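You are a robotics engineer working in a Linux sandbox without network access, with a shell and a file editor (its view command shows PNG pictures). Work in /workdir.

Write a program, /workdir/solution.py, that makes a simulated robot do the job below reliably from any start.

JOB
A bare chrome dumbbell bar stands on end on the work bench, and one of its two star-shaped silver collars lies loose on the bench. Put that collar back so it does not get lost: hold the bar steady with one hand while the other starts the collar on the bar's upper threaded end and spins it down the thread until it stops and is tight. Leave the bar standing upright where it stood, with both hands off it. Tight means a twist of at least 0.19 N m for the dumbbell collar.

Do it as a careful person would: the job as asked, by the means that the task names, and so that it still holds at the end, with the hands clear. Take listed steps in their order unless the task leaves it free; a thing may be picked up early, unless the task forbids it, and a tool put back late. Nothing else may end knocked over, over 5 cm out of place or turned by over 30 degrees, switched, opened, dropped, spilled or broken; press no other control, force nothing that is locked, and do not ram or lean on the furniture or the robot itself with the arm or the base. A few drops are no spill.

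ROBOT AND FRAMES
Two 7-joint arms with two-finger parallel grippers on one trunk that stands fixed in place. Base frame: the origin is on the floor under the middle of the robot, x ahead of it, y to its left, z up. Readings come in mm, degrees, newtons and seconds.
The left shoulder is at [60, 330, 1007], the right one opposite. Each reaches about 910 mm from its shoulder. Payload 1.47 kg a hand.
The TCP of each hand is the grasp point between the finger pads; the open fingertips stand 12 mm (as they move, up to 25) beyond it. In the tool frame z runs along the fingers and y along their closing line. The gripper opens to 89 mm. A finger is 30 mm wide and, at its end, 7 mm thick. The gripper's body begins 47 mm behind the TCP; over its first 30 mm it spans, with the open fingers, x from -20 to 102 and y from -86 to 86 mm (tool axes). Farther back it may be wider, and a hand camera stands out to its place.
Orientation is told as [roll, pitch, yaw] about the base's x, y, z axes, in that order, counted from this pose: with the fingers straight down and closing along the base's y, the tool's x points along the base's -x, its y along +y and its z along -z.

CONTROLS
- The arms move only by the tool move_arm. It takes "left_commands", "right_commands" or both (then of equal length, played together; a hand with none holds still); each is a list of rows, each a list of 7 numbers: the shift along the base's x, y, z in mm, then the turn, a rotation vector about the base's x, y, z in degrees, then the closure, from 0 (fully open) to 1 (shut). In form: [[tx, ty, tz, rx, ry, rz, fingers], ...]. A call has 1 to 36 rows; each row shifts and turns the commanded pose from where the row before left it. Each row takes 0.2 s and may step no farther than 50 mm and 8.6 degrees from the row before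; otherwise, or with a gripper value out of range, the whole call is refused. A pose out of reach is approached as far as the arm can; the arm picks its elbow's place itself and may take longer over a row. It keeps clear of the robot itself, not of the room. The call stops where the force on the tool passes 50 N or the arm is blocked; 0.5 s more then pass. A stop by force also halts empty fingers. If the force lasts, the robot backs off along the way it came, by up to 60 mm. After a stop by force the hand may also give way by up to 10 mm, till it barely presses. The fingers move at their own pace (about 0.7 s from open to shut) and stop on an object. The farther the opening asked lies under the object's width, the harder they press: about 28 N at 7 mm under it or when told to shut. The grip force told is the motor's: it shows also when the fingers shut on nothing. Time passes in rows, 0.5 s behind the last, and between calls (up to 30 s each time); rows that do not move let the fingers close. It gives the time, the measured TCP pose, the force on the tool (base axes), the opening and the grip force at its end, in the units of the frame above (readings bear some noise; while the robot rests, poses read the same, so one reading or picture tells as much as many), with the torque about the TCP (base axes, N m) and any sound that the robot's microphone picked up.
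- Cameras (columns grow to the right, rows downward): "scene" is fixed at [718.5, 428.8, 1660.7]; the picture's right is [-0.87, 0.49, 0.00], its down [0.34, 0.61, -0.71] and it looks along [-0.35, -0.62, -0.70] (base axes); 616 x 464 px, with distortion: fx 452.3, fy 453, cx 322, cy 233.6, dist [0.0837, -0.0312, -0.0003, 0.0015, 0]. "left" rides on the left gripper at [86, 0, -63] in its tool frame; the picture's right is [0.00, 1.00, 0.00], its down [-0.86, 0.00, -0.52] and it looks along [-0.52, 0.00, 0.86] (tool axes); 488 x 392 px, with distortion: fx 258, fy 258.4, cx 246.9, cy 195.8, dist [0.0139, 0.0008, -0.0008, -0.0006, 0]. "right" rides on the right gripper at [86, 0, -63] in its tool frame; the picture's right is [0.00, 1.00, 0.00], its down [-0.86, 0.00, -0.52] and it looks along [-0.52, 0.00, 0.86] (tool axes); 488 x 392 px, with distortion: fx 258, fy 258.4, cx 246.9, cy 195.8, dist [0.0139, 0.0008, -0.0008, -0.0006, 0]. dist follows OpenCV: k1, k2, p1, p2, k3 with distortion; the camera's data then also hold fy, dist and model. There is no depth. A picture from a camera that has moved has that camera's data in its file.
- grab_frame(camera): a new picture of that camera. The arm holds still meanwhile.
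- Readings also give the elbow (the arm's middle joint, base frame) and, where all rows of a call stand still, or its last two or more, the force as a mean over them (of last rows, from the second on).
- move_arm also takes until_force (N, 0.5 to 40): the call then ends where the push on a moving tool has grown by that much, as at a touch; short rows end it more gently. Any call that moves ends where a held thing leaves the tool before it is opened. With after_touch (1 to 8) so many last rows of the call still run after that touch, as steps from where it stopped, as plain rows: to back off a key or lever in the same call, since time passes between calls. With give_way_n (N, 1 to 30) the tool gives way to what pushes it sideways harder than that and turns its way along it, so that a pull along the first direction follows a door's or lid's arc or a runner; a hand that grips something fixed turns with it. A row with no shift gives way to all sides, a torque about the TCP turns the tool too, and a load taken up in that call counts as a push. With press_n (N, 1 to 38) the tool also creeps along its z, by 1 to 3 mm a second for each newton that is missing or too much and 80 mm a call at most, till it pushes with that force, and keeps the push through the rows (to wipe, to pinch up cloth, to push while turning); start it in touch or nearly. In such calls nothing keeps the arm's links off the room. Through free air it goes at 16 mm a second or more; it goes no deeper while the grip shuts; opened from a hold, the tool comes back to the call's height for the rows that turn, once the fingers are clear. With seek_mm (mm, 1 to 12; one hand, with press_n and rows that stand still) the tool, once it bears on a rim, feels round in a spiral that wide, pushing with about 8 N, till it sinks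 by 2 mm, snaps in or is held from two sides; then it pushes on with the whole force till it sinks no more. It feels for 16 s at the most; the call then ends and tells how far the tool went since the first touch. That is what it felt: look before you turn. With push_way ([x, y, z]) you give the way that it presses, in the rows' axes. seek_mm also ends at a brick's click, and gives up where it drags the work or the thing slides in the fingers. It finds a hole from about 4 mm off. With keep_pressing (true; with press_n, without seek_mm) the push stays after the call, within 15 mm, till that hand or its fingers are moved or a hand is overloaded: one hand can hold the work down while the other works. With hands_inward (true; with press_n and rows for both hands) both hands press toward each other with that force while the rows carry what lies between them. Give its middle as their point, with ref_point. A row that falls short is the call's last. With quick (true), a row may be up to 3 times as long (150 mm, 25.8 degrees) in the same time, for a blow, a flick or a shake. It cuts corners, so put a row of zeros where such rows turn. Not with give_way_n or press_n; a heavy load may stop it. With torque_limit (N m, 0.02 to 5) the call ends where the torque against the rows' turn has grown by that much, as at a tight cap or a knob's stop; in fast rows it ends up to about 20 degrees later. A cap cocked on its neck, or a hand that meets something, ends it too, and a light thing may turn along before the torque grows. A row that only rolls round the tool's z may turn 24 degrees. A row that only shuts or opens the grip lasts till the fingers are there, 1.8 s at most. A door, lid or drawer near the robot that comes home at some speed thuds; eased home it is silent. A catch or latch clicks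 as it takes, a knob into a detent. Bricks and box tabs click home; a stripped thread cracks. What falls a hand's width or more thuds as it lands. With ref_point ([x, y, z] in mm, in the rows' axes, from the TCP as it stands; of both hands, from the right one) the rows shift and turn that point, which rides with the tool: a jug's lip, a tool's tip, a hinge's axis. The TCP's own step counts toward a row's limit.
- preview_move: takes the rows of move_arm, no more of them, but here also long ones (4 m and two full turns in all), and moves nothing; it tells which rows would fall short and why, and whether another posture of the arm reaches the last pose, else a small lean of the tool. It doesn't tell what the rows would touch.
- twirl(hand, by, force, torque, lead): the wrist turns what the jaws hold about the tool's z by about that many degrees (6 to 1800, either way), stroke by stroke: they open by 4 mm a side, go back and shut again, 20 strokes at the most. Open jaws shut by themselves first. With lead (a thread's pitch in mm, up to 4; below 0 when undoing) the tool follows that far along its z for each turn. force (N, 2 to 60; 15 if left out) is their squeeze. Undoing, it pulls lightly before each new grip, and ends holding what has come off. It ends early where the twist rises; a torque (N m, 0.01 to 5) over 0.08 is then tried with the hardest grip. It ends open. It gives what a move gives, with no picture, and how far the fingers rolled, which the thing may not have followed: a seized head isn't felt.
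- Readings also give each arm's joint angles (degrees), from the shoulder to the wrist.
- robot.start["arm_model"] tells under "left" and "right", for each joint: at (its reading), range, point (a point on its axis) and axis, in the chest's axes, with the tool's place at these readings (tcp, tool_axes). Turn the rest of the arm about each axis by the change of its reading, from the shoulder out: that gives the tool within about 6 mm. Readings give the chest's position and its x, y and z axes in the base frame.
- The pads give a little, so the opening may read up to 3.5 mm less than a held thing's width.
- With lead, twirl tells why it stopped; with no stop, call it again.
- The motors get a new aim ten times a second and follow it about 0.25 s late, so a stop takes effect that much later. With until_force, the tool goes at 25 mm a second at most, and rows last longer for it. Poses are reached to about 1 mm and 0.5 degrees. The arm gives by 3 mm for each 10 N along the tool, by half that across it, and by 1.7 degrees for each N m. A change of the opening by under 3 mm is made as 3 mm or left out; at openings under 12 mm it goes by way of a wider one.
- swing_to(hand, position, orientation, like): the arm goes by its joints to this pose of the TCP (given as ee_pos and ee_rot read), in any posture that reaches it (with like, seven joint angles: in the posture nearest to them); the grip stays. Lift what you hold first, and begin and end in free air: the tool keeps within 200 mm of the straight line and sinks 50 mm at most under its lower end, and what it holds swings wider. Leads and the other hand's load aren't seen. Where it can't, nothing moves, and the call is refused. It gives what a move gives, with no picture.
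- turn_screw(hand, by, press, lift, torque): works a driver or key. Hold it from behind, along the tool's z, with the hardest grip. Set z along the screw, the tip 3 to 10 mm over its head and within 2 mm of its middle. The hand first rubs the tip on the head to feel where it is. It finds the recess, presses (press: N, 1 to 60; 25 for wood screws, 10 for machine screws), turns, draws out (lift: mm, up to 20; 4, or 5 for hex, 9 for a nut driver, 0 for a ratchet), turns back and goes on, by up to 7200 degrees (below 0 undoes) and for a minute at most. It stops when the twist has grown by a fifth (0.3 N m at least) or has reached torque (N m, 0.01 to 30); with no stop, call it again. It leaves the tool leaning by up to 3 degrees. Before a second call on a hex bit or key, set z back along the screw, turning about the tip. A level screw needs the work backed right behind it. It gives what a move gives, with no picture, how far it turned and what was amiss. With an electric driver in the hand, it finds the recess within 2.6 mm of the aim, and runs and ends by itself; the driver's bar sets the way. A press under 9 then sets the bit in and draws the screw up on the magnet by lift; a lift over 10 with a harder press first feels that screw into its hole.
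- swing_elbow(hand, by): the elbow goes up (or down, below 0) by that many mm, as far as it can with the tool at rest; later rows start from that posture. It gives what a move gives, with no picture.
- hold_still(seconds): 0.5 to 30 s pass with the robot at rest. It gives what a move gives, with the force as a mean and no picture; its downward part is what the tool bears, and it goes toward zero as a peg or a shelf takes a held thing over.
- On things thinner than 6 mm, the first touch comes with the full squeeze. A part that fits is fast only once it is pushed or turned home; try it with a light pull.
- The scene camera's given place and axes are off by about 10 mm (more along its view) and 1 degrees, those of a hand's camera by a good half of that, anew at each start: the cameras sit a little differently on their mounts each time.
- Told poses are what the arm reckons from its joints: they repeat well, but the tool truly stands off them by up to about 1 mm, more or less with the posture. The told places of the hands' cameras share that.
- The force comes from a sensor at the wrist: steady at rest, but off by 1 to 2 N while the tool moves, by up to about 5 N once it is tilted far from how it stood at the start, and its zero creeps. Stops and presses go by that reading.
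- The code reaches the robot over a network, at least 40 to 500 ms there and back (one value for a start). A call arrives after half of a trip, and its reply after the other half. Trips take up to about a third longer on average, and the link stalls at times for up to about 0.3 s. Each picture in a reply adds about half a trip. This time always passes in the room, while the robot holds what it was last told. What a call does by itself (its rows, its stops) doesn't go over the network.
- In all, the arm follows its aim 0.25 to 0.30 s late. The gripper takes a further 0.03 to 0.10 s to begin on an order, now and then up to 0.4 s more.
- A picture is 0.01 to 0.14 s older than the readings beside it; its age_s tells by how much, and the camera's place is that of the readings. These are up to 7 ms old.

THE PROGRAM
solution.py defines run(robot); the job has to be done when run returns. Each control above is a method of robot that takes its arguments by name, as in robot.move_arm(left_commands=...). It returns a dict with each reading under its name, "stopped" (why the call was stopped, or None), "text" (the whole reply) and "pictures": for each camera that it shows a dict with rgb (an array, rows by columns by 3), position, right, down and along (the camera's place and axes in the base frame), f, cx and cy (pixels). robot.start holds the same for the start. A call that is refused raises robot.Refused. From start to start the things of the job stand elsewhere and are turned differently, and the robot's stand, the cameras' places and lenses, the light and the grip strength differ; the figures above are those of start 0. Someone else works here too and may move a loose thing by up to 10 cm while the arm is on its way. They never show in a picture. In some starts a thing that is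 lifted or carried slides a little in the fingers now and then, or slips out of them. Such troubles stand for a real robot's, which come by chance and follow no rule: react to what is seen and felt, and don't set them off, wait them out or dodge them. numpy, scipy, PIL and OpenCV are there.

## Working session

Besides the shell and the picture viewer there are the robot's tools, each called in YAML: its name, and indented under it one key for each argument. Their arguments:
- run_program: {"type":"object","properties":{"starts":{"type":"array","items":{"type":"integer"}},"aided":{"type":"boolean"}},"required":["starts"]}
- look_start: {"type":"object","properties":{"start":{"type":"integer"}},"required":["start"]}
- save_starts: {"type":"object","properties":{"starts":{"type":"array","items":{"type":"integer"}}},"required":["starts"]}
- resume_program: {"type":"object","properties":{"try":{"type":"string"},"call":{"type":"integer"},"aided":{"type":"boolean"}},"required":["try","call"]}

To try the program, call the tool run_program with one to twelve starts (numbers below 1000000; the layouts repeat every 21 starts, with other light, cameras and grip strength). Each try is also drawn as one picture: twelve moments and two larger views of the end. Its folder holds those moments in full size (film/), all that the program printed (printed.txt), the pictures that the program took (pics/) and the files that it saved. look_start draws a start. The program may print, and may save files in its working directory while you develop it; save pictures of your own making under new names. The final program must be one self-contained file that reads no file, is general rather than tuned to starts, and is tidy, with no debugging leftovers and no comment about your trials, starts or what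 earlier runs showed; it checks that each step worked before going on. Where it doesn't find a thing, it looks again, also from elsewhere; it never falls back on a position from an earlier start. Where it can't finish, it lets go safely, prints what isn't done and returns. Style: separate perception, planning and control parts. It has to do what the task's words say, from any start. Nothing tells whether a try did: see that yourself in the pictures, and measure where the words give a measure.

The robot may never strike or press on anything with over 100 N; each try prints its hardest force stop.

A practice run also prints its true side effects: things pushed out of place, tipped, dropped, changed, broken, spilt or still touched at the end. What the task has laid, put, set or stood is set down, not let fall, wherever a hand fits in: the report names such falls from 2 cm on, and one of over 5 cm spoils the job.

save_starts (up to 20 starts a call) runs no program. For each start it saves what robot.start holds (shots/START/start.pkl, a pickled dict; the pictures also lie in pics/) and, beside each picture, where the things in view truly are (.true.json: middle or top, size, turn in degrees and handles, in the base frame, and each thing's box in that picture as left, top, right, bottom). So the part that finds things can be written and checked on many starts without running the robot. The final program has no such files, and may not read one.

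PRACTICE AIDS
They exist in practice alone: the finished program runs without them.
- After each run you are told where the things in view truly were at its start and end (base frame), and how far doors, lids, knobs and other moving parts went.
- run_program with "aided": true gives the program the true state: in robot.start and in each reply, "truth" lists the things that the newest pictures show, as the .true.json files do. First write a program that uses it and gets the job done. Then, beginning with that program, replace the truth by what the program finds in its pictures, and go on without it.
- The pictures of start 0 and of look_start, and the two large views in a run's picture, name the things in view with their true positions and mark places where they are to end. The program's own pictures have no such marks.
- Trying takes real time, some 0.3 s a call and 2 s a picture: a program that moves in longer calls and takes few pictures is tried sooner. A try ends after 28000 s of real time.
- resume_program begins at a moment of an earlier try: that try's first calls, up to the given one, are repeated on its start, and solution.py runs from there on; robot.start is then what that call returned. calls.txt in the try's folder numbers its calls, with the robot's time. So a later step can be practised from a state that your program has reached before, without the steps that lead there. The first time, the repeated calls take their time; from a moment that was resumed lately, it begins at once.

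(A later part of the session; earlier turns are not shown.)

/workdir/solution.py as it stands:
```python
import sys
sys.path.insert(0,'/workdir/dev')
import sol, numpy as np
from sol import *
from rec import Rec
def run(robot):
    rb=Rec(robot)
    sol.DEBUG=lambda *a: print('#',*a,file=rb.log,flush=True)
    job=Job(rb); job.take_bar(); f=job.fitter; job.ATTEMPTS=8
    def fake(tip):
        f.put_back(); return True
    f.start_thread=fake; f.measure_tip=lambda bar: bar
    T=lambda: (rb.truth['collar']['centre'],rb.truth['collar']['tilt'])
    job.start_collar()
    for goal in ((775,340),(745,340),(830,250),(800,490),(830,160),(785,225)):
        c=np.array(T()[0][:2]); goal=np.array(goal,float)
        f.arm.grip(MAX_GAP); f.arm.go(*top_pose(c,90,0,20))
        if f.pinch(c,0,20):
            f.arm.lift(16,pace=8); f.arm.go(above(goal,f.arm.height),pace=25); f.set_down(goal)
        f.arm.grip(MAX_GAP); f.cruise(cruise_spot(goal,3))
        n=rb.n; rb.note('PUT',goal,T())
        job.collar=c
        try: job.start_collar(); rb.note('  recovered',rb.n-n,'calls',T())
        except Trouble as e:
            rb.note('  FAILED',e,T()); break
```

```bash
cd /workdir/dev; wc -l sol.py; grep -n "find_hub" sol.py; cat mk.py
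```

```text
1190 sol.py
267:def find_hub(view, near):
849:        hub = None if seen is None else find_hub(view, seen)
import re
s=open('/workdir/dev/sol.py').read()
s=s[:s.index('\n\ndef DEBUG')]
s=''.join(l for l in s.splitlines(True) if not l.strip().startswith('DEBUG('))
assert 'DEBUG' not in s
open('/workdir/solution.py','w').write(s)
print(len(s.splitlines()),'lines; longest',max(map(len,s.splitlines())))
```

```bash
cd /workdir/dev; sed -n 1,520p sol.py
```

```text
"""Screws the loose collar back onto the dumbbell bar that stands on the bench.

The right hand takes the bar and slides it, standing, to a spot that the left hand reaches from
above. The left hand starts the collar on the thread, spins it down and tightens it. Then the
right hand slides the bar back. Units are mm, degrees, N and N m, in the base frame.
"""
import cv2
import numpy as np
from numpy.linalg import norm
from scipy.optimize import least_squares
from scipy.spatial.transform import Rotation

# The bench and the parts. All heights below are counted from the bench top.
BENCH_Z = 760.0
BENCH_AREA = (400, 1020, -480, 560)
BAR_LENGTH = 360.0
BAR_WIDTH = 25.0
FLANGES = ((102.5, 112.5), (247.5, 257.5))
COLLAR_WIDTH = 60.0
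COLLAR_HEIGHT = 18.0
LEAD = 6.5 / 360        # of the thread, per degree
TIGHT = 0.19

# The robot.
SHOULDERS = {"left": np.array([60.0, 330.0]), "right": np.array([60.0, -330.0])}
WORK_RADIUS = 570.0     # from the left shoulder, where its hand still reaches over the bar's tip
UPRIGHT_RADIUS = 700.0  # likewise, where an upright hand still reaches the bench
LEANING_RADIUS = 830.0  # likewise, for a hand that leans outward
HOLD_RADIUS = 845.0     # from the right shoulder, where its hand still reaches the bar
FINGERS_DOWN = np.diag([-1.0, 1.0, -1.0])
CAMERA_IN_TOOL = np.array([86.0, 0.0, -63.0])
MAX_GAP = 89.0
FINGER_WIDTH = 30.0
FINGERTIP = 20.5        # beyond the TCP, when shut on the collar
OPEN_FINGERTIP = 12.0   # likewise, when open
PALM = 47.0             # behind the TCP
STIFFNESS = 3.3         # N/mm, upward

UP = np.array([0.0, 0.0, 1.0])


class Trouble(Exception):
    """A step failed and trying again did not help."""


# ------------------------------------------------------------------------------------ geometry

def unit(v):
    return np.asarray(v, float) / norm(v)


def above(xy, height):
    return np.array([xy[0], xy[1], BENCH_Z + height])


def heading(angle):
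    return np.stack([np.cos(np.radians(angle)), np.sin(np.radians(angle))], -1)


def bearing(v):
    return np.degrees(np.arctan2(v[..., 1], v[..., 0]))


def level(v):
    return np.array([v[0], v[1], 0.0])


def turn(axis, angle):
    return Rotation.from_rotvec(np.asarray(axis) * angle, degrees=True).as_matrix()


def tool_axes(x, z):
    return np.column_stack([x, np.cross(z, x), z])


def difference(pose, goal):
    """The shift and the turn that lead from one pose to another."""
    return np.r_[goal[0] - pose[0], Rotation.from_matrix(goal[1] @ pose[1].T).as_rotvec(degrees=True)]


def off_segment(point, start, end):
    """The distance of points from segments."""
    way = end - start
    share = np.clip(((point - start) * way).sum(-1) / ((way * way).sum(-1) + 1e-9), 0, 1)
    return norm(start + share[..., None] * way - point, axis=-1)


def grid(area, cell):
    x0, x1, y0, y1 = area
    return np.dstack(np.meshgrid(np.arange(x0, x1, cell), np.arange(y0, y1, cell), indexing="ij")).astype(float)


def around(xy, reach):
    return xy[0] - reach, xy[0] + reach, xy[1] - reach, xy[1] + reach


# ---------------------------------------------------------------------------------- perception

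def sample(image, pixels):
    return cv2.remap(image, pixels.astype(np.float32), None, cv2.INTER_LINEAR)


def edge_field(image, blur, power=1.0):
    """Edge directions as doubled angles, so that dark and bright outlines count alike."""
    gy, gx = np.gradient(cv2.GaussianBlur(image, (0, 0), blur) * blur, axis=(0, 1))
    xx, yy, xy = (gx * gx).sum(2), (gy * gy).sum(2), (gx * gy).sum(2)
    return (np.dstack([yy - xx, -2 * xy]) / (xx + yy + 0.03 ** 2)[..., None] ** power).astype(np.float32)


class View:
    """A picture of a hand camera. Its pose follows the camera's latest calibration."""

    def __init__(self, picture, camera):
        self.picture, self.camera, self.fields = picture, camera, {}
        rgb = picture["rgb"].astype(np.float32) + 10
        self.image = np.log(np.dstack([rgb.mean(axis=2), rgb[..., 0] / rgb[..., 2]]))   # light and warmth
        self.told = Rotation.from_matrix(np.column_stack([picture[k] for k in ("right", "down", "along")])).as_matrix()
        self.lens = np.array([[picture["f"], 0, picture["cx"]], [0, picture["fy"], picture["cy"]], [0, 0, 1]])

    def pose(self, mount=None):
        mount = self.camera.mount if mount is None else mount
        return self.picture["position"] + self.told @ mount[:3], self.told @ turn(mount[3:], 1)

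    def project(self, points):
        origin, axes = self.pose()
        local = (points - origin) @ axes
        x, y = np.moveaxis(np.clip(local[..., :2] / np.maximum(local[..., 2:], 1.0), -2, 2), -1, 0)
        k1, k2, p1, p2, k3 = self.picture["dist"]
        r2 = x * x + y * y
        gain = 1 + r2 * (k1 + r2 * (k2 + r2 * k3))
        u = x * gain + 2 * p1 * x * y + p2 * (r2 + 2 * x * x)
        v = y * gain + p1 * (r2 + 2 * y * y) + 2 * p2 * x * y
        return np.stack([u, v, np.ones_like(u)], -1) @ self.lens[:2].T

    def rays(self, pixels):
        flat = cv2.undistortPoints(pixels[:, None], self.lens, np.array(self.picture["dist"]))[:, 0]
        rays = np.c_[flat, np.ones(len(flat))]
        return rays / norm(rays, axis=1, keepdims=True)

    def clear(self, pixels):
        """Which pixels lie in the picture and clear of the open fingers."""
        rows, columns = self.image.shape[:2]
        u, v = pixels[..., 0], pixels[..., 1]
        inside = (u > 1) & (u < columns - 2) & (v > 1) & (v < rows - 2)
        return inside & ((v < self.picture["cy"] + 36) | (np.abs(u - self.picture["cx"]) < 60))

    def flat(self, cells, height):
        """A level plane as seen from straight above, and which of its cells are in sight."""
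        pixels = self.project(np.dstack([cells, np.full(cells.shape[:2], BENCH_Z + height)]))
        return sample(self.image, pixels), self.clear(pixels)

    def warmth(self, cells, height):
        image, in_sight = self.flat(cells, height)
        return np.ma.array(image[..., 1], mask=~in_sight)

    def behind(self, bar, cells):
        """Which cells of the bench the bar may hide."""
        return off_segment(bar, self.pose()[0][:2], cells) < 20

    def edges(self, blur, power):
        if (blur, power) not in self.fields:
            self.fields[blur, power] = edge_field(self.image, blur, power)
        return self.fields[blur, power]


class Camera:
    """A hand camera that learns how it sits on its mount from features seen in several views."""

    MOUNT_SPREAD = np.array([6, 6, 6, 0.6, 0.6, 0.6])
    MOST_VIEWS = 7

    def __init__(self):
        self.mount, self.learnt, self.pairs = np.zeros(6), [], []

    def learn(self, view):
        if len(self.learnt) >= self.MOST_VIEWS:
            return
        grey = cv2.cvtColor(view.picture["rgb"], cv2.COLOR_RGB2GRAY)
        pixels = np.dstack(np.meshgrid(np.arange(grey.shape[1]), np.arange(grey.shape[0])))
        sift = cv2.SIFT_create(contrastThreshold=0.012, enable_precise_upscale=True)
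        keys, marks = sift.detectAndCompute(grey, view.clear(pixels).astype(np.uint8))
        if len(keys) < 20:
            return
        rays = view.rays(np.array([key.pt for key in keys]))
        for other, other_rays, other_marks in self.learnt:
            nearest = cv2.BFMatcher().knnMatch(marks, other_marks, k=2)
            good = [a for a, b in nearest if a.distance < 0.78 * b.distance]
            if len(good) > 10 and norm(view.pose()[0] - other.pose()[0]) > 60:
                self.pairs.append((view, rays[[m.queryIdx for m in good]],
                                   other, other_rays[[m.trainIdx for m in good]]))
        self.learnt.append((view, rays, marks))
        most = 3 * self.MOUNT_SPREAD
        for doubt in (4, 1, 0.4):
            self.mount = least_squares(self.misses, self.mount, bounds=(-most, most), args=(doubt,)).x

    def misses(self, mount, doubt):
        """By how many pixels the rays of matched features fail to meet. No match counts for more than `doubt`."""
        misses = [0.6 * mount / self.MOUNT_SPREAD]
        for one, one_rays, two, two_rays in self.pairs:
            (o1, a1), (o2, a2) = one.pose(mount), two.pose(mount)
            d1, d2 = one_rays @ a1.T, two_rays @ a2.T
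            n1, n2 = np.cross(o2 - o1, d1), np.cross(o2 - o1, d2)
            miss = one.picture["f"] * (n1 * d2).sum(1) / np.sqrt((n1 * n1 + n2 * n2).sum(1))
            misses.append(miss / np.hypot(1, miss / doubt))
        return np.concatenate(misses)


# Outlines of upright round parts: rows of (height, radius, angle from the camera, is a flank).

def rim(height, radius, span=180, count=24):
    angles = np.linspace(-span, span, count, endpoint=False) + span / count
    return [(height, radius, angle, 0) for angle in np.radians(angles)]


def flanks(low, high):
    return [(height, BAR_WIDTH / 2 - 0.2, side, 1) for height in np.arange(low, high, 8.0) for side in (-1, 1)]


TIP_OUTLINE = np.array(rim(BAR_LENGTH, 10.3, count=48))
HUB_OUTLINE = np.array(rim(COLLAR_HEIGHT, 12.5, count=40) + rim(COLLAR_HEIGHT, 18))
BAR_OUTLINE = np.array(flanks(4, 50) + flanks(120, 235) + flanks(268, 358)
                       + rim(BAR_LENGTH, 10.3, count=12) + rim(0, 11, 80, 6)
                       + [row for low, high in FLANGES for row in rim(high, 21, 140, 14) + rim(low, 21, 80, 6)])


def agreement(views, outline, spots, blur, power=1.0):
    """How well the edges in the views follow an outline that stands at each of the spots."""
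    height, radius, angle, flank = outline.T
    total = seen = 0
    for view in views:
        to_eye = view.pose()[0][:2] - spots[:, None]
        graze = np.arccos(np.minimum(radius / (norm(to_eye, axis=-1) + 1e-6), 1))
        out = heading(bearing(to_eye) + np.degrees(angle * np.where(flank, graze, 1)))
        zero = np.zeros(out.shape[:2])
        points = np.dstack([spots[:, None] + radius[:, None] * out, zero + BENCH_Z + height])
        along = np.dstack([-out[..., 1] * (1 - flank), out[..., 0] * (1 - flank), zero + flank])
        pixels = view.project(points)
        du, dv = np.moveaxis(view.project(points + along) - pixels, -1, 0)
        field = sample(view.edges(blur, power), pixels)
        match = (field[..., 0] * (du * du - dv * dv) + field[..., 1] * 2 * du * dv) / (du * du + dv * dv + 1e-9)
        clear = view.clear(pixels)
        total, seen = total + (match * clear).sum(1), seen + clear.sum(1)
    return total / np.maximum(seen, 0.6 * len(outline) * len(views))


def fit_outline(views, outline, area, cell, least):
    """The spot in the area where the outline fits best, or None if it agrees less than `least`."""
    spots = grid(area, cell).reshape(-1, 2)
    scores = [agreement(views, outline, part, 1.2) for part in np.array_split(spots, len(spots) // 3000 + 1)]
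    spot = spots[np.argmax(np.concatenate(scores))]
    for step, blur, power in ((1.0, 1.0, 0.8), (0.3, 0.8, 0.7), (0.1, 0.8, 0.7)):
        spots = spot + step * grid((-3, 4, -3, 4), 1).reshape(-1, 2)
        spot = spots[np.argmax(agreement(views, outline, spots, blur, power))]
    score = agreement(views, outline, spot[None], 1.0)[0]
    DEBUG("fit", len(outline), spot, round(score, 2))
    return spot if score >= least else None


def find_bar(views, area):
    return fit_outline(views, BAR_OUTLINE, area, 4.0, least=0.3)


def find_tip(view, near):
    return fit_outline([view], TIP_OUTLINE, around(near, 14), 0.7, least=0.35)


def find_hub(view, near):
    return fit_outline([view], HUB_OUTLINE, around(near, 9), 1.0, least=0.5)


PATCH_CELL = 2.0


def grey_patches(views, cells, height, bar):
    """For each cell: how well a grey patch there stands out from the warm-coloured bench, and how starlike it is."""
    mosaic = np.ma.median(np.ma.stack([view.warmth(cells, height) for view in views]), axis=0)
    offsets = grid((-44, 45, -44, 45), PATCH_CELL)
    r, a = norm(offsets, axis=-1), np.radians(bearing(offsets))
    body, lobes, ring = (r > 13) & (r < 21), (r > 22) & (r < 29), (r > 35) & (r < 43)

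    def mean(mask, weight=1.0, power=1):
        return cv2.filter2D(mosaic.filled(0) ** power, -1, (mask * weight / mask.sum()).astype(np.float32))

    sectors = np.sort([mean(ring & (np.cos(a - k * np.pi / 4) > 0.9)) for k in range(8)], axis=0)
    stands_out = np.clip(sectors[3] - mean(body), 0, 0.5) / (0.25 + sectors[6] - sectors[3])
    spread = np.sqrt(np.maximum(mean(lobes, power=2) - mean(lobes) ** 2, 0))
    six_pointed = np.hypot(mean(lobes, np.cos(6 * a)), mean(lobes, np.sin(6 * a))) / (0.1 + spread)
    in_view = cv2.erode(np.uint8(~np.ma.getmaskarray(mosaic)), np.uint8(r < 40), borderValue=0)
    off_the_bar = ~np.all([view.behind(bar, cells) for view in views], axis=0)
    return stands_out * in_view * off_the_bar, six_pointed


def best_cell(cells, score, least):
    best = np.unravel_index(np.argmax(score), score.shape)
    DEBUG("star", cells[best], round(float(score[best]), 3), round(float(score[norm(cells - cells[best], axis=-1) > 50].max()), 3))
    return cells[best] if score[best] > least else None


def find_star(views, area, bar):
    """Where the collar lies flat on the bench, either way up, or None."""
    cells = grid(area, PATCH_CELL)
    stands_out, six_pointed = grey_patches(views, cells, 11, bar)
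    return best_cell(cells, stands_out * six_pointed, least=0.3)


def find_star_outline(views, area, bar):
    """Where edges follow the collar's six lobes, whatever it lies on, or None."""
    cells, offsets = grid(area, PATCH_CELL), grid((-36, 37, -36, 37), PATCH_CELL)
    r, a = norm(offsets, axis=-1), np.radians(bearing(offsets))
    stars = [np.clip((COLLAR_WIDTH / 2 - 7 * np.sin(3 * (a - twist)) ** 2 - r) / PATCH_CELL + 0.5, 0, 1)
             for twist in np.radians(np.arange(0, 60, 7.5))]
    models = np.array([edge_field(np.dstack([star, star]), 0.6, power=0.5) for star in stars])
    models -= models.mean(axis=0)       # so that round things do not count
    models /= norm(models[0], axis=-1).sum()
    score = np.zeros(cells.shape[:2])
    for view in views:
        image, in_sight = view.flat(cells, 20)
        edges, off_the_bar = edge_field(image, 0.6) * in_sight[..., None], ~view.behind(bar, cells)
        for model in models:
            match = sum(cv2.filter2D(edges[..., i], -1, model[..., i]) for i in (0, 1))
            score = np.maximum(score, match * off_the_bar)
    return best_cell(cells, score, least=0.28)


def find_stray(views, area, bar, bench):
    """Where something grey, like the collar on its rim, has turned up on what was bare bench, or None.

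    Only the left arm's side of the bar counts, as the right arm covers the other.
    """
    cells = grid(area, PATCH_CELL)
    stands_out, _ = grey_patches(views, cells, 40, bar)
    ours = (cells[..., 1] > bar[1] - 20) & (norm(cells - bar, axis=-1) > 45)
    ours &= norm(cells - SHOULDERS["left"], axis=-1) < LEANING_RADIUS
    return best_cell(cells, stands_out * ours * np.minimum(bench.room(cells) / 45, 1), least=0.7)


def find_fallen(views, area, bar, bench):
    """Where the collar has come to rest otherwise than flat on the bare bench, or None."""
    collar = find_star_outline(views, area, bar)
    return find_stray(views, area, bar, bench) if collar is None else collar


class Bench:
    """A map of the bare bench top, told by its colour, with the bar and the collar left out."""

    CELL = 4.0

    def __init__(self, views, bar, collar):
        self.cells = grid(BENCH_AREA, self.CELL)
        to_collar = norm(self.cells - collar, axis=-1)
        near = (to_collar > 45) & (to_collar < 120)
        bare = (to_collar < 45) | (norm(self.cells - bar, axis=-1) < 45)
        for view in views:
            flat = view.warmth(self.cells, 0)
            if flat[near].count():
                bare |= (np.abs(flat - np.ma.median(flat[near])) < 0.36).filled(False) & ~view.behind(bar, self.cells)
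        bare = np.pad(cv2.medianBlur(np.uint8(bare), 3), 1)
        self.distance = cv2.distanceTransform(bare, cv2.DIST_L2, 5)[1:-1, 1:-1] * self.CELL

    def room(self, spots):
        """How far spots are from the bench's edge and from the things that lie on it."""
        index = np.clip(np.rint((spots - self.cells[0, 0]) / self.CELL), 0, np.array(self.distance.shape) - 1)
        return self.distance[index[..., 0].astype(int), index[..., 1].astype(int)]


# ------------------------------------------------------------------------------------ planning

CRUISE_HEIGHT = 420.0   # where the fingers pass over the bar

# For each hand: a point to look at, and places of the camera with its roll.
SURVEY = {"left": ((720, 0, 800), [((480, 400, 1420), 0), ((440, 260, 1300), -55), ((500, 120, 1420), 45)]),
          "right": ((720, -100, 850), [((460, -430, 1420), 0), ((440, -260, 1300), 55), ((500, -120, 1420), -45)])}
SURVEY_SHIFTS = [(0, 0, 0), (70, 0, 30), (30, 70, 0), (30, -70, 0)]


def outward(hand, point):
    return unit(level(point[:2] - SHOULDERS[hand]))


def view_pose(hand, eye, target, roll):
    """The tool pose that puts the camera at `eye`, with the target above the fingers in its picture."""
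    sight = unit(target - eye)
    hint = UP + outward(hand, eye)
    top = turn(sight, roll) @ unit(hint - sight * (hint @ sight))
    axes = turn(np.cross(sight, top), 24) @ tool_axes(top, sight)
    return eye - axes @ CAMERA_IN_TOOL, axes


def hold_yaw(bar):
    """The way the right hand points at the bar: near bars from the side, which keeps the wrist well out."""
    reach = bar - SHOULDERS["right"]
    return bearing(reach) + np.interp(norm(reach, axis=-1), [480, 600, 780, 860], [68, 49, 32, 17])


def side_pose(bar, height, back=0.0, pitch=0.0):
    """The right hand, camera up, pointing at the bar from `back` mm away."""
    ahead = level(heading(hold_yaw(bar)))
    return above(bar, height) - back * ahead, turn(np.cross(UP, ahead), pitch) @ tool_axes(UP, ahead)


def top_pose(xy, height, yaw, lean=0.0):
    """The left hand pointing down. At yaw 0 its camera is on the far side; it leans outward."""
    out = outward("left", xy)
    return above(xy, height), turn(np.cross(out, UP), lean) @ turn(UP, yaw) @ tool_axes(out, -UP)


def cruise_spot(xy, aside=0.0):
    """The spot toward xy (turned by `aside` about the shoulder) over which the left hand can cruise."""
    return SHOULDERS["left"] + (WORK_RADIUS - 10) * heading(bearing(xy - SHOULDERS["left"]) + aside)


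def reach_lean(xy):
    return np.interp(norm(xy - SHOULDERS["left"]), [UPRIGHT_RADIUS, LEANING_RADIUS], [0, 33])


def elbow_room(bar, collar):
    """What the left arm, reaching down to the collar, has to spare from the bar and the hand on it."""
    back = -heading(hold_yaw(bar))
    return np.min([off_segment(bar + behind * back, SHOULDERS["left"], collar) - needed
                   for behind, needed in ((0, 145), (90, 185), (200, 160), (330, 160))], axis=0)


def choose_spots(bench, bar, collar):
    """Where the bar is to stand for the work and where the collar is to lie ready, well on the bench."""
    works = SHOULDERS["left"] + WORK_RADIUS * heading(np.arange(-50.0, 10.0))
    readies = np.concatenate([SHOULDERS["left"] + r * heading(np.arange(-35.0, 25.0)) for r in (600, 630, 660)])
    if abs(norm(bar - SHOULDERS["left"]) - WORK_RADIUS + 20) < 28:
        works = np.vstack([works, bar])
    if 570 < norm(collar - SHOULDERS["left"]) < 675:
        readies = np.vstack([readies, collar])
    works = works[(bench.room(works) > 30) & (norm(works - SHOULDERS["right"], axis=1) < HOLD_RADIUS)][:, None]
    readies = readies[bench.room(readies) > 40][None]

    def merit(spots, now):
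        way = norm(spots - now, axis=-1)
        return np.minimum(bench.room(spots), 100) - 0.1 * way - 10 * (way > 0)

    spare = elbow_room(works, readies) - np.where(norm(readies - collar, axis=-1) > 0, 15, 0)
    if not (spare > 0).any():
        raise Trouble("there is no room on the bench to work")
    merits = np.where(spare > 0, merit(works, bar) + merit(readies, collar), -np.inf)
    i, j = np.unravel_index(np.argmax(merits), merits.shape)
    return works[i, 0], readies[0, j]


def choose_parking(bench, bar, *collar_spots):
    """The nearest spot where the bar is out of the left arm's way to all the collar spots."""
    spots = bench.cells[::2, ::2].reshape(-1, 2)
    reach = norm(spots - SHOULDERS["right"], axis=1)
    fit = (bench.room(spots) > 50) & (reach > 480) & (reach < HOLD_RADIUS)
    for collar in collar_spots:
        fit &= elbow_room(spots, collar) > 20
    if not fit.any():
        raise Trouble("there is no room to move the bar aside")
    return spots[fit][np.argmin(norm(spots[fit] - bar, axis=1))]


def choose_route(bench, start, goal, collar=None):
    """The corners of a short way over the bare bench, straight or with one bend."""
    vias = np.vstack([goal, bench.cells[::4, ::4].reshape(-1, 2)])
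    reach = norm(vias - SHOULDERS["right"], axis=1)
    usable = (reach > 480) & (reach < HOLD_RADIUS)
    usable[0] = True
    vias = vias[usable]
    share = np.linspace(0, 1, 50)[:, None, None]
    path = np.concatenate([start + share * (vias - start), vias + share * (goal - vias)])
    room = bench.room(path)
    if collar is not None:
        room = np.minimum(room, norm(path - collar, axis=-1) - COLLAR_WIDTH / 2)
    length = norm(vias - start, axis=1) + norm(goal - vias, axis=1)
    wanted = min(40, room[0, 0], room[-1, 0]) - 5
    best = np.argmin(length + 30 * np.maximum(wanted - room.min(axis=0), 0) + (np.arange(len(vias)) > 0))
    return [vias[best], goal] if best else [goal]


class Kinematics:
    """An arm's joints, from the model that the robot tells at the start."""

    def __init__(self, model, chest):
        self.zero = np.array(model["at"], float)
        self.limits = np.array(model["range"], float)
        self.points = np.array(model["point"]) + chest
        self.axes = np.array([unit(axis) for axis in model["axis"]])
        self.tcp = np.array(model["tcp"]) + chest
        self.tool = np.array(model["tool_axes"]).T

    def forward(self, joints):
        """The tool's pose, and a point on each joint's axis with that axis."""
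        steps = Rotation.from_rotvec(self.axes * (joints - self.zero)[:, None], degrees=True).as_matrix()
        rot, shift, points, axes = np.eye(3), np.zeros(3), [], []
        for point, axis, step in zip(self.points, self.axes, steps):
            points.append(rot @ point + shift)
            axes.append(rot @ axis)
            shift = shift + rot @ (point - step @ point)
            rot = rot @ step
        return (rot @ self.tcp + shift, rot @ self.tool), np.array(points), np.array(axes)

    def solve(self, goal, like):
        """Joint angles near `like` that reach the pose."""
        joints, lever = np.array(like, float), 200.0
        for _ in range(80):
            pose, points, axes = self.forward(joints)
            error = difference(pose, goal) * np.repeat([1, np.radians(lever)], 3)
            if norm(error) < 0.2:
                return joints
            jacobian = np.vstack([np.cross(axes, pose[0] - points).T, lever * axes.T])
            damped = jacobian @ jacobian.T + 100 * np.eye(6)
            step = jacobian.T @ np.linalg.solve(damped, error * min(1, 80 / norm(error)))
            joints = np.clip(joints + np.degrees(step), self.limits[:, 0] + 4, self.limits[:, 1] - 4)
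        raise Trouble("a pose is out of reach")

    def sweep(self, joints, goal, like):
        """Tool steps that lead to the pose the way an even turn of all joints would."""
        target = self.solve(goal, like)
        shares = np.linspace(0, 1, int(np.abs(target - joints).sum() / 4) + 2)
        poses = [self.forward(joints + share * (target - joints))[0] for share in shares]
        steps, last = [], poses[0]
        for before, pose in zip(poses, poses[1:]):
            step = difference(last, pose)
            if norm(step[:3]) > 35 or norm(step[3:]) > 8:
```

```bash
cd /workdir/dev; sed -n 520,860p sol.py
```

```text
            if norm(step[:3]) > 35 or norm(step[3:]) > 8:
                steps.append(difference(last, before))
                last = before
        return steps + [difference(last, poses[-1])]


# ------------------------------------------------------------------------------------- control

class Rig:
    """The robot, with its latest readings."""

    def __init__(self, robot):
        self.robot, self.readings = robot, robot.start

    def call(self, control, **arguments):
        self.readings = getattr(self.robot, control)(**arguments)
        return self.readings


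class Arm:
    """Moves, grip and senses of one arm. Moves tell whether they ran to their end."""

    def __init__(self, rig, hand):
        self.rig, self.hand, self.closure, self.camera = rig, hand, 0.0, Camera()
        start = rig.robot.start
        self.kinematics = Kinematics(start["arm_model"][hand], np.array(start["chest position"]))

    def read(self, key):
        return np.array(self.rig.readings[f"{self.hand}_{key}"], float)

    @property
    def pose(self):
        turned = Rotation.from_euler("xyz", self.read("ee_rot"), degrees=True).as_matrix()
        return self.read("ee_pos"), turned @ FINGERS_DOWN

    @property
    def xy(self):
        return self.read("ee_pos")[:2]

    @property
    def height(self):
        return self.read("ee_pos")[2] - BENCH_Z

    @property
    def gap(self):
        return float(self.read("finger_gap"))

    def holds(self, width=None):
        """Whether the shut fingers hold something, or something of the given width."""
        return self.closure == 1 and (self.gap > 8 if width is None else abs(self.gap + 1 - width) < 4)

    def force(self):
        self.rig.call("hold_still", seconds=0.5)
        return self.read("mean force")

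    def torque(self):
        """The lasting torque about the vertical."""
        return np.mean([self.rig.call("hold_still", seconds=0.5)[f"{self.hand}_ft_torque"][2] for _ in range(4)])

    def look(self, calibrate=False):
        view = View(self.rig.robot.grab_frame(camera=self.hand)["pictures"][self.hand], self.camera)
        if calibrate:
            self.camera.learn(view)
        return view

    def play(self, steps, **options):
        """Runs the steps. A stop that neither the options nor a held thing explain is a collision."""
        rows = [[*map(float, step), self.closure] for step in steps]
        for i in range(0, len(rows), 36):
            if self.rig.call("move_arm", **{f"{self.hand}_commands": rows[i:i + 36]}, **options)["stopped"]:
                if not options and self.closure < 1:
                    raise Trouble(f"the {self.hand} hand ran into something")
                return False
        return True

    def grip(self, gap):
        self.closure = 1 - gap / MAX_GAP
        self.play([np.zeros(6)])

    def step(self, move, pace=30.0, **options):
        """A straight shift and turn, at up to `pace` mm a row."""
        count = int(np.ceil(max(norm(move[:3]) / pace, norm(move[3:]) / 8, 1)))
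        return self.play([np.divide(move, count)] * count, **options)

    def lift(self, by, pace=30.0, **options):
        return self.step([0, 0, by, 0, 0, 0], pace, **options)

    def go(self, position, axes=None, pace=30.0, **options):
        goal = position, self.pose[1] if axes is None else axes
        if not self.step(difference(self.pose, goal), pace, **options):
            return False
        miss = difference(self.pose, goal)
        if norm(miss[:3]) > 10 or norm(miss[3:]) > 5:
            raise Trouble(f"the {self.hand} hand fell short of a pose")
        return True

    def place(self, position, axes=None, pace=30.0):
        """Goes to a pose and takes out what is left of the miss."""
        for _ in range(3):
            if not self.go(position, axes, pace) or norm(self.pose[0] - position) < 0.8:
                break

    def unfold(self, goal, like):
        """A long move through free air into a posture like the given one, facing the goal."""
        facing = bearing(goal[0][:2] - SHOULDERS[self.hand]) * (1 if self.hand == "right" else -1)
        self.play(self.kinematics.sweep(self.read("joint angles"), goal, np.add(like, np.eye(7)[0] * facing)))
        self.go(*goal)

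    def survey(self, shift):
        """Pictures of the whole bench from three places."""
        target, eyes = SURVEY[self.hand]
        poses = [view_pose(self.hand, np.add(eye, shift), np.add(target, shift), roll) for eye, roll in eyes]
        self.unfold(poses[0], like=(0, -20, 0, 90, 10, 70, 0))
        views = [self.look(calibrate=True)]
        for pose in poses[1:]:
            self.go(*pose)
            views.append(self.look(calibrate=True))
        if self.hand == "left":
            self.go(*poses[0])
        return views


class Holder:
    """The right hand. It holds the bar steady and slides it.

    The bar is heavier than the hand's payload, so it is never lifted: the fingers take most of
    its weight under the upper flange, and its foot stays on the bench.
    """

    STEADY_HEIGHT = 155.0
    HOOK_HEIGHT = FLANGES[1][0] - FINGER_WIDTH / 2
    APPROACH = ((260, 180, 10), (215, 80, 0))     # height, distance and pitch of each look
    LOOSE = BAR_WIDTH + 6
    LOAD = 12.0
    MOST_DRAG = 5.0
    SHUFFLE = (0, -8, 6.5, -5, 3.5, -2, 0)

    def __init__(self, rig):
        self.arm = Arm(rig, "right")
        self.at_bar, self.unloaded, self.creep = False, None, 0.0

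    @property
    def bar(self):
        return self.arm.xy

    def face(self, bar):
        self.arm.unfold(side_pose(bar, 470, 180, 10), like=(-15, 5, -15, 105, 80, 85, -105))

    def take(self, bar):
        """Closes in on the bar, looking again on the way. Tells whether it holds the bar."""
        for _ in range(4):
            for height, back, pitch in self.APPROACH:
                self.arm.go(*side_pose(bar, height, back, pitch))
                before, bar = bar, find_bar([self.arm.look(calibrate=back > 100)], around(bar, 130))
                if bar is None or norm(bar - before) > 15:
                    break
            else:
                if self.grasp(bar):
                    return True
                back = 0
            self.back_off(180 - back)
            if bar is None:
                break
        self.arm.go(above(self.arm.xy, 470))
        return False

    def grasp(self, bar):
        """Reaches round the bar and shuts the fingers on it. Opens again if it is not there."""
        self.arm.go(*side_pose(bar, self.APPROACH[-1][0]), pace=15)
        self.arm.grip(self.LOOSE + 2)
        self.arm.go(above(bar, self.STEADY_HEIGHT), pace=10)
        self.arm.grip(0)
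        self.at_bar, self.creep = self.arm.holds(BAR_WIDTH), 0.0
        if not self.at_bar:
            self.arm.grip(MAX_GAP)
        return self.at_bar

    def back_off(self, by):
        self.arm.go(self.arm.pose[0] - by * unit(level(self.arm.pose[1][:, 2])), pace=15)

    def shut(self):
        self.arm.grip(0)
        if not self.arm.holds(BAR_WIDTH):
            raise Trouble("the bar is not between the fingers")

    def steady(self):
        """From a loose grip, takes the bar low on its handle, out of the other hand's way."""
        self.arm.go(above(self.bar, self.STEADY_HEIGHT), pace=10)
        self.shut()

    def note_creep(self, seen):
        """Each grip lets the bar creep along the fingers. From where it was seen, the next grip makes up for that."""
        ahead = self.arm.pose[1][:2, 2]
        self.creep = ahead * ((seen - self.bar) @ ahead)

    def hook(self):
        self.arm.grip(self.LOOSE)
        self.arm.go(above(self.bar + self.creep, self.HOOK_HEIGHT - 3), pace=10)
        self.creep = 0.0
        unloaded = self.arm.force()
        if self.arm.lift(10, pace=0.7, until_force=2.5):
            raise Trouble("the bar's flange was not felt")
        self.shut()
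        self.unloaded = unloaded

    def bear(self, load):
        for _ in range(6):
            missing = load - (self.unloaded - self.arm.force())[2]
            if abs(missing) < 0.8:
                break
            self.arm.lift(0.7 * missing / STIFFNESS, pace=1)

    def unhook(self):
        """Gives the weight back to the bench and lets the bar stand free between the fingers.

        The foot trails the hand, and a bar that is let go aslant may rock over. So a shuffle that
        dies away first brings the foot under the grip, and then the fingers leave the flange slowly.
        """
        ahead = np.r_[unit(level(self.arm.pose[1][:, 2])), 0, 0, 0]
        self.arm.play([by * share * ahead for by in np.diff(self.SHUFFLE) for share in (0.15, 0.35, 0.35, 0.15, 0)])
        self.bear(0)
        self.unloaded = None
        self.arm.grip(self.LOOSE - 2)
        self.arm.lift(-3, pace=0.1)

    def glide(self, goal):
        """Slides the hooked bar straight to the goal in gentle stretches, keeping the load even."""
        ease = np.sin(np.linspace(0, np.pi, 10)[1:-1])
        corners = np.linspace(self.bar, goal, int(norm(goal - self.bar) / 55) + 2)
        rise = drift = 0.0
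        for start, end in zip(corners, corners[1:]):
            move = np.r_[end - start, rise, 0, 0, hold_yaw(end) - hold_yaw(start)]
            ran = self.arm.play([move * share for share in ease / ease.sum()] + [np.zeros(6)] * 3)
            if not ran or not self.arm.holds(BAR_WIDTH):
                raise Trouble("the bar did not follow the hand")
            felt = self.unloaded - self.arm.read("mean force")
            DEBUG("felt", felt)
            if norm(felt[:2]) > self.MOST_DRAG:
                self.arm.step(np.r_[10 * unit(start - end), 0, 0, 0, 0], pace=2)
                raise Trouble("the bar's foot caught on something")
            sag = (self.LOAD - felt[2]) / STIFFNESS
            drift += 0.25 * sag
            rise = 0.5 * sag + drift

    def slide(self, route):
        """Moves the bar along the route and holds it steady at its end."""
        self.hook()
        self.bear(self.LOAD)
        for goal in route:
            self.glide(goal)
        self.unhook()
        self.steady()

    def release(self):
        """Leaves the bar standing and draws back from it."""
        if not self.at_bar:
            return
        self.at_bar = False
        if self.unloaded is not None:
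            self.unhook()
        self.arm.grip(self.LOOSE)
        self.arm.go(above(self.bar, self.APPROACH[-1][0]), pace=10)
        self.arm.grip(MAX_GAP)
        self.back_off(150)


class Fitter:
    """The left hand. It finds the collar, carries it and screws it on."""

    OPEN = COLLAR_WIDTH + 14
    GRIP_HEIGHT = FINGERTIP + 1.5     # of the TCP over the collar's underside
    START_YAW = 130.0
    STROKES = (50.0, 260.0)           # the shortest and the longest
    PALM_ON_TIP = BAR_LENGTH - PALM
    BACK_LEAN = -8.0
    PECKS = [np.zeros(2), *(2.0 * heading(np.arange(0.0, 360.0, 60.0)))]

    def __init__(self, rig):
        self.arm = Arm(rig, "left")
        self.taken_from = None

    @property
    def yaw(self):
        angle = bearing(self.arm.pose[1][:, 0]) - bearing(self.arm.xy - SHOULDERS["left"])
        return (angle + 180) % 360 - 180

    @property
    def advance(self):
        """How far the present stroke has taken the collar down the thread."""
        return (self.START_YAW - self.yaw) * LEAD

    def swivel(self, yaw):
        """Rolls the upright hand to a yaw, the way round that the wrist allows."""
        angle = yaw - self.yaw
        count = int(abs(angle) / 22) + 1
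        self.arm.play([[0, 0, 0, 0, 0, angle / count]] * count)

    def cruise(self, spot, yaw=90.0):
        """Rises clear of the bar, then moves over the spot."""
        if self.arm.height < CRUISE_HEIGHT - 10:
            self.arm.go(above(self.arm.xy, max(self.arm.height, 70)))
            self.arm.go(*top_pose(cruise_spot(self.arm.xy), CRUISE_HEIGHT, self.yaw))
        if abs(yaw - self.yaw) > 120:
            self.swivel(yaw)
        self.arm.go(*top_pose(spot, CRUISE_HEIGHT, yaw))

    def seek(self, near, bar, bench):
        """Looks for the collar from above, first near the given spot, then from elsewhere."""
        self.arm.grip(MAX_GAP)
        views = []
        for aside, yaw in ((3, 90), (-15, 90), (18, 90), (3, -90), (-15, -90), (-30, -90)):
            self.cruise(cruise_spot(near, aside), yaw)
            views.append(self.arm.look(calibrate=True))
            collar = find_star(views[-1:], BENCH_AREA, bar)
            if collar is not None:
                return collar
        collar = find_fallen(views, BENCH_AREA, bar, bench)
        if collar is None:
            raise Trouble("the collar is nowhere to be seen on the bench")
        return collar

    def close_in(self, collar, bar, bench, yaw):
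        """Looks at the collar from close by. Gives its place (None if it is gone) and whether its hub is up."""
        self.cruise(cruise_spot(collar), yaw)
        self.arm.go(*top_pose(collar, 150, yaw, reach_lean(collar)))
        view, area = self.arm.look(calibrate=True), around(collar, 70)
        seen = find_star([view], area, bar)
        if seen is None:
            seen = find_fallen([view], area, bar, bench)
        hub = None if seen is None else find_hub(view, seen)
        return (seen, False) if hub is None else (hub, True)

    def pinch(self, collar, yaw, lean=0.0, height=GRIP_HEIGHT):
        """Comes down round the collar and shuts the fingers. Tells whether they hold something."""
        height += FINGER_WIDTH / 2 * np.sin(np.radians(abs(lean)))
        self.arm.go(*top_pose(collar, min(self.arm.height, 90), yaw, lean))
        if not self.arm.go(above(collar, height), pace=5, until_force=6):
            return False
        self.arm.place(*top_pose(collar, height, yaw, lean))
        return self.shut()
```

```bash
cd /workdir/dev; sed -n 860,1190p sol.py
```

```text
    def pinch_by_feel(self, collar, yaw, lean):
        """Pinches a collar that may lie on top of something. The open fingers feel for that first."""
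        self.arm.go(*top_pose(collar, min(self.arm.height, 90), yaw, lean))
        self.arm.go(above(collar, OPEN_FINGERTIP - 2), pace=1.5, until_force=3)
        self.arm.lift(self.GRIP_HEIGHT - OPEN_FINGERTIP + 1)
        return self.shut()

    def shut(self):
        self.arm.grip(0)
        self.taken_from = self.arm.pose
        return self.arm.holds()

    def loosen(self):
        self.taken_from = None
        self.arm.grip(min(self.arm.gap + 14 if self.arm.holds() else MAX_GAP, MAX_GAP))

    def let_go(self):
        self.loosen()
        self.arm.step(np.r_[-45 * self.arm.pose[1][:, 2], 0, 0, 0])

    def set_down(self, xy):
        """Lowers what the fingers still hold until it touches the bench, and opens."""
        self.arm.force()
        if self.arm.holds():
            position, axes = self.taken_from
            self.arm.go(np.r_[xy, position[2] + 16], axes)
            self.arm.go(above(xy, self.GRIP_HEIGHT - 4), pace=1, until_force=3)
        else:
            print("The collar slipped from the fingers.")
        self.let_go()

    def move_collar(self, collar, goal, bar, bench):
        """Carries the collar low over the bench to the goal. Gives the spot to look for it next."""
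        lean = reach_lean(collar)
        yaws = [0.0] if lean > 10 else [40.0, -50.0]
        seen, _ = self.close_in(collar, bar, bench, yaws[0])
        for yaw in [] if seen is None else yaws:
            if (self.pinch if bench.room(seen) > 55 else self.pinch_by_feel)(seen, yaw, lean):
                if self.arm.lift(16, pace=8) and self.arm.holds():
                    self.arm.go(above(goal, self.arm.height), pace=25)
                self.set_down(self.arm.xy)
                return self.arm.xy
            self.let_go()
        return collar

    def tip_over(self, yaw, lean):
        """Leans the hand with the held collar and lowers that onto the bench."""
        if self.arm.go(above(self.arm.xy, 52), pace=8) and self.arm.go(*top_pose(self.arm.xy, 52, yaw, lean)):
            self.arm.go(above(self.arm.xy, 23), pace=1.5, until_force=3)

    def turn_over(self, collar):
        """Turns a collar that lies upside down up onto its rim, and one on its rim down onto a face."""
        stands = self.pinch(collar, 0, height=50)
        self.arm.grip(MAX_GAP)
        if not stands and self.pinch(collar, 0, self.BACK_LEAN):
            self.tip_over(0, self.BACK_LEAN + 84)
            self.loosen()
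            position, axes = self.arm.pose
            collar = (position + (self.GRIP_HEIGHT - COLLAR_HEIGHT / 2) * axes[:, 2])[:2]
        if self.pinch(collar, 0, self.BACK_LEAN, height=36):
            by_rim = self.arm.holds(COLLAR_WIDTH)
            self.tip_over(*((0, self.BACK_LEAN + 60) if by_rim else (90, 32)))
        self.let_go()
        self.arm.go(*top_pose(self.arm.xy, 90, self.yaw))

    def measure_tip(self, bar):
        """The middle of the bar's tip. Errors of the camera cancel between views from opposite sides."""
        seen = []
        self.arm.grip(MAX_GAP)
        for yaw in (self.START_YAW, self.START_YAW - 90, self.START_YAW - 180, self.START_YAW - 270):
            position, axes = top_pose(bar, BAR_LENGTH + 42, yaw)
            if not seen:
                self.cruise(cruise_spot(bar), yaw)
            self.swivel(yaw)
            self.arm.go(position - 20 * axes[:, 0], axes)
            seen.append(find_tip(self.arm.look(), bar))
        self.swivel(0)
        pairs = [(a + b) / 2 for a, b in zip(seen[:2], seen[2:]) if a is not None and b is not None]
        DEBUG("tip", pairs)
        if not pairs:
            raise Trouble("the bar's tip is not to be seen")
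        return np.mean(pairs, axis=0)

    def pick_up(self, collar):
        """Pinches the collar twice, crosswise, which centres it between the fingers."""
        for yaw in (self.START_YAW - 90, self.START_YAW):
            held = self.pinch(collar, yaw) and self.arm.holds(COLLAR_WIDTH)
            collar = self.arm.xy
            if not held or yaw != self.START_YAW:
                self.let_go()
            if not held:
                return False
        return True

    def carry(self, *way):
        """Carries the collar past spots at given heights, as far as it stays in the fingers."""
        for spot, height in way:
            if not self.arm.go(*top_pose(spot, height, self.START_YAW)) or not self.arm.holds(COLLAR_WIDTH):
                return

    def put_back(self):
        """Returns the collar, if it is still in the fingers, to where it was taken from."""
        spot = self.taken_from[0][:2]
        self.arm.force()
        if self.arm.holds() and self.arm.height > BAR_LENGTH:
            self.arm.go(above(self.arm.xy, CRUISE_HEIGHT - 10))
            self.arm.go(*top_pose(cruise_spot(spot), CRUISE_HEIGHT - 10, self.START_YAW))
        self.set_down(spot)

    def twist(self, angle, **options):
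        """Turns clockwise and follows the thread down."""
        return self.arm.step([0, 0, -angle * LEAD, 0, 0, -angle], **options)

    def touch_tip(self, tip, depth):
        """Lowers the hand over the tip, by at most `depth` under a seated collar's place. Tells of a touch."""
        return not self.arm.go(above(tip, BAR_LENGTH + self.GRIP_HEIGHT - depth), pace=1, until_force=4)

    def regrip(self, tip):
        """Feels for a collar that slipped from the fingers right over the tip and may sit on it."""
        self.arm.grip(MAX_GAP)
        self.touch_tip(tip, 0)
        self.arm.grip(0)
        return self.arm.holds(COLLAR_WIDTH)

    def start_thread(self, tip):
        """Sets the held collar on the tip and turns it until a light pull shows that it has caught."""
        hover = BAR_LENGTH + self.GRIP_HEIGHT + 18
        self.carry((self.arm.xy, 230), (cruise_spot(tip, 9), hover), (tip, hover))
        if norm(self.arm.xy - tip) > 30:
            return False
        for offset in self.PECKS:
            self.arm.place(*top_pose(tip + offset, hover, self.START_YAW))
            free = self.arm.force()
            if self.arm.holds(COLLAR_WIDTH) and not self.touch_tip(tip + offset, 8):
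                return False
            DEBUG("touch", self.arm.pose[0])
            if not self.arm.holds(COLLAR_WIDTH) and not self.regrip(tip):
                return False
            hover = self.arm.height + 6
            self.twist(96)
            self.arm.lift(3, pace=1)
            pull = (free - self.arm.force())[2]
            DEBUG("pull", pull)
            if pull > 3:
                self.arm.lift(-3, pace=1)
                self.taken_from = None
                return True
            self.arm.lift(4)
        return False

    def grip_anew(self, tip, height, angle):
        """Opens, rolls back and grips the collar with the TCP at about `height`, for a turn by `angle`.

        Low on the thread, the tip rises up to the palm, whose rubbing would pass for tightness.
        There the palm feels for the tip and rises by just what the turn will take.
        """
        clear = self.PALM_ON_TIP + 3
        for lower in (0, 3, 6):
            self.arm.grip(self.OPEN - 2)
            self.swivel(self.START_YAW)
            self.arm.place(*top_pose(tip, max(height - lower, clear), self.START_YAW), pace=3)
            if height - lower - angle * LEAD < clear:
                self.arm.go(above(tip, self.PALM_ON_TIP - 4), pace=0.5, until_force=2)
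                self.arm.lift(angle * LEAD + 0.5 / (1 + lower))
            self.arm.grip(0)
            if self.arm.holds(COLLAR_WIDTH):
                return
        raise Trouble("the fingers missed the collar on the thread")

    def spin_down(self):
        """Spins the started collar down to its stop, stroke by stroke, and tightens it.

        The last strokes are short ones, as only the fingertips reach that far down.
        Gives the way that the collar went and the torque that it holds.
        """
        tip, start = self.arm.xy, BAR_LENGTH + self.GRIP_HEIGHT - 1
        depth = self.advance
        while depth < BAR_LENGTH - FLANGES[1][1]:
            angle = np.clip((start - depth + 9 - self.PALM_ON_TIP) / LEAD, *self.STROKES)
            self.grip_anew(tip, start - depth, angle)
            free = self.twist(angle, torque_limit=0.17)
            depth += self.advance
            DEBUG("stroke", round(depth, 1), round(angle), free, self.arm.height)
            if not free:
                torque = self.tighten(tip, start - depth)
                if torque > TIGHT:
                    return depth, torque
                depth += self.advance
        raise Trouble("the collar does not come to a stop")

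    def tighten(self, tip, height):
        """Turns on in small steps to well past tight. Gives the greatest torque that lasted."""
        step, aims = 4, [1.6 * TIGHT] * 4 + [1.25 * TIGHT] * 5
        self.arm.grip(self.OPEN - 2)
        slack, most = self.arm.torque(), 0.0
        self.grip_anew(tip, height, step * len(aims))
        for aim in aims:
            self.twist(step)
            most = max(most, self.arm.torque() - slack)
            DEBUG("torque", round(most, 2))
            if most > aim:
                break
        return most

    def withdraw(self):
        """Lets go, with a loose collar set down first, and moves up and out of the way."""
        if self.taken_from is not None:
            self.put_back()
        self.arm.grip(self.OPEN)
        if FLANGES[1][1] < self.arm.height < BAR_LENGTH + 30:
            self.arm.go(above(self.arm.xy, BAR_LENGTH + 30))
        self.cruise(SHOULDERS["left"] + (WORK_RADIUS - 10) * heading(15.0))


# ------------------------------------------------------------------------------------- the job

class Job:
    ATTEMPTS = 50

    def __init__(self, robot):
        rig = Rig(robot)
        self.holder, self.fitter = Holder(rig), Fitter(rig)
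        self.bench = self.collar = self.home = None

    def take_bar(self):
        """Surveys the bench and takes hold of the bar."""
        for shift in SURVEY_SHIFTS:
            views = self.fitter.arm.survey(shift) + self.holder.arm.survey(shift)
            bar = find_bar(views, BENCH_AREA)
            self.collar = None if bar is None else find_star(views, BENCH_AREA, bar)
            if self.collar is not None:
                self.bench = Bench(views, bar, self.collar)
                self.holder.face(bar)
                if self.holder.take(bar):
                    self.home = self.holder.bar
                    return
        raise Trouble("the bar and the loose collar were not both found")

    def move_bar(self, goal):
        """Slides the bar to the goal. Where the hold on it goes wrong, takes it anew and goes on."""
        for _ in range(3):
            try:
                return self.holder.slide(choose_route(self.bench, self.holder.bar, goal, self.collar))
            except Trouble as trouble:
                print(f"Taking the bar anew: {trouble}.")
            bar = self.holder.bar
            self.holder.release()
            if not self.holder.take(bar):
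                break
        raise Trouble("the bar could not be slid to its spot")

    def start_collar(self):
        """Brings bar and collar into the left hand's reach and starts the collar on the thread.

        Each round begins with a fresh look for the collar, which may have been moved or dropped.
        """
        holder, fitter, tip = self.holder, self.fitter, None
        fitter.arm.unfold(top_pose(cruise_spot(self.collar, 3), CRUISE_HEIGHT, 90), like=(0, 25, 0, 50, 0, 105, 90))
        for _ in range(self.ATTEMPTS):
            self.collar = fitter.seek(self.collar, holder.bar, self.bench)
            work, ready = choose_spots(self.bench, holder.bar, self.collar)
            DEBUG("spots", self.collar, holder.bar, work, ready, self.bench.room(work), self.bench.room(ready))
            if norm(ready - self.collar) > 1:
                if min(elbow_room(holder.bar, self.collar), elbow_room(holder.bar, ready)) < 0:
                    self.move_bar(choose_parking(self.bench, holder.bar, self.collar, ready))
                    tip = None
                self.collar = fitter.move_collar(self.collar, ready, holder.bar, self.bench)
                continue
            if norm(work - holder.bar) > 1:
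                self.move_bar(work)
                tip = None
            if tip is None:
                tip = fitter.measure_tip(holder.bar)
                holder.note_creep(tip)
            seen, hub_up = fitter.close_in(self.collar, holder.bar, self.bench, fitter.START_YAW - 90)
            if seen is None:
                continue
            if not hub_up:
                fitter.turn_over(seen)
            elif fitter.pick_up(seen):
                if fitter.start_thread(tip):
                    self.collar = None
                    return
                if fitter.arm.holds(COLLAR_WIDTH):
                    tip = None
                fitter.put_back()
        raise Trouble("the collar could not be started on the thread")

    def fit_collar(self):
        self.take_bar()
        self.start_collar()
        depth, torque = self.fitter.spin_down()
        if depth < (BAR_LENGTH - FLANGES[1][1]) / 2:
            raise Trouble(f"the collar jammed only {depth:.0f} mm down the thread")
        print(f"The collar went {depth:.0f} mm down the thread and holds against {torque:.2f} N m.")

    def return_bar(self):
        """Slides the bar back and lets go of it, until it is seen to stand where it stood."""
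        for _ in range(3):
            if not self.holder.at_bar:
                break
            if norm(self.holder.bar - self.home) > 3:
                self.move_bar(self.home)
            self.holder.release()
            bar = find_bar([self.holder.arm.look()], around(self.home, 130))
            if bar is not None and norm(bar - self.home) < 12:
                print(f"The bar stands {norm(bar - self.home):.0f} mm from where it stood.")
                return
            self.holder.take(self.home if bar is None else bar)
        raise Trouble("the bar is not seen standing where it stood")


def attempt(step, aim, robot):
    try:
        step()
    except (Trouble, robot.Refused) as trouble:
        print(f"Not done: {aim} ({trouble}).")


def run(robot):
    job = Job(robot)
    attempt(job.fit_collar, "screwing the collar on tight", robot)
    if job.home is not None:
        attempt(job.fitter.withdraw, "clearing the left hand", robot)
        attempt(job.return_bar, "leaving the bar upright in its place", robot)
        attempt(job.holder.release, "clearing the right hand", robot)


def DEBUG(*a):
    pass
```

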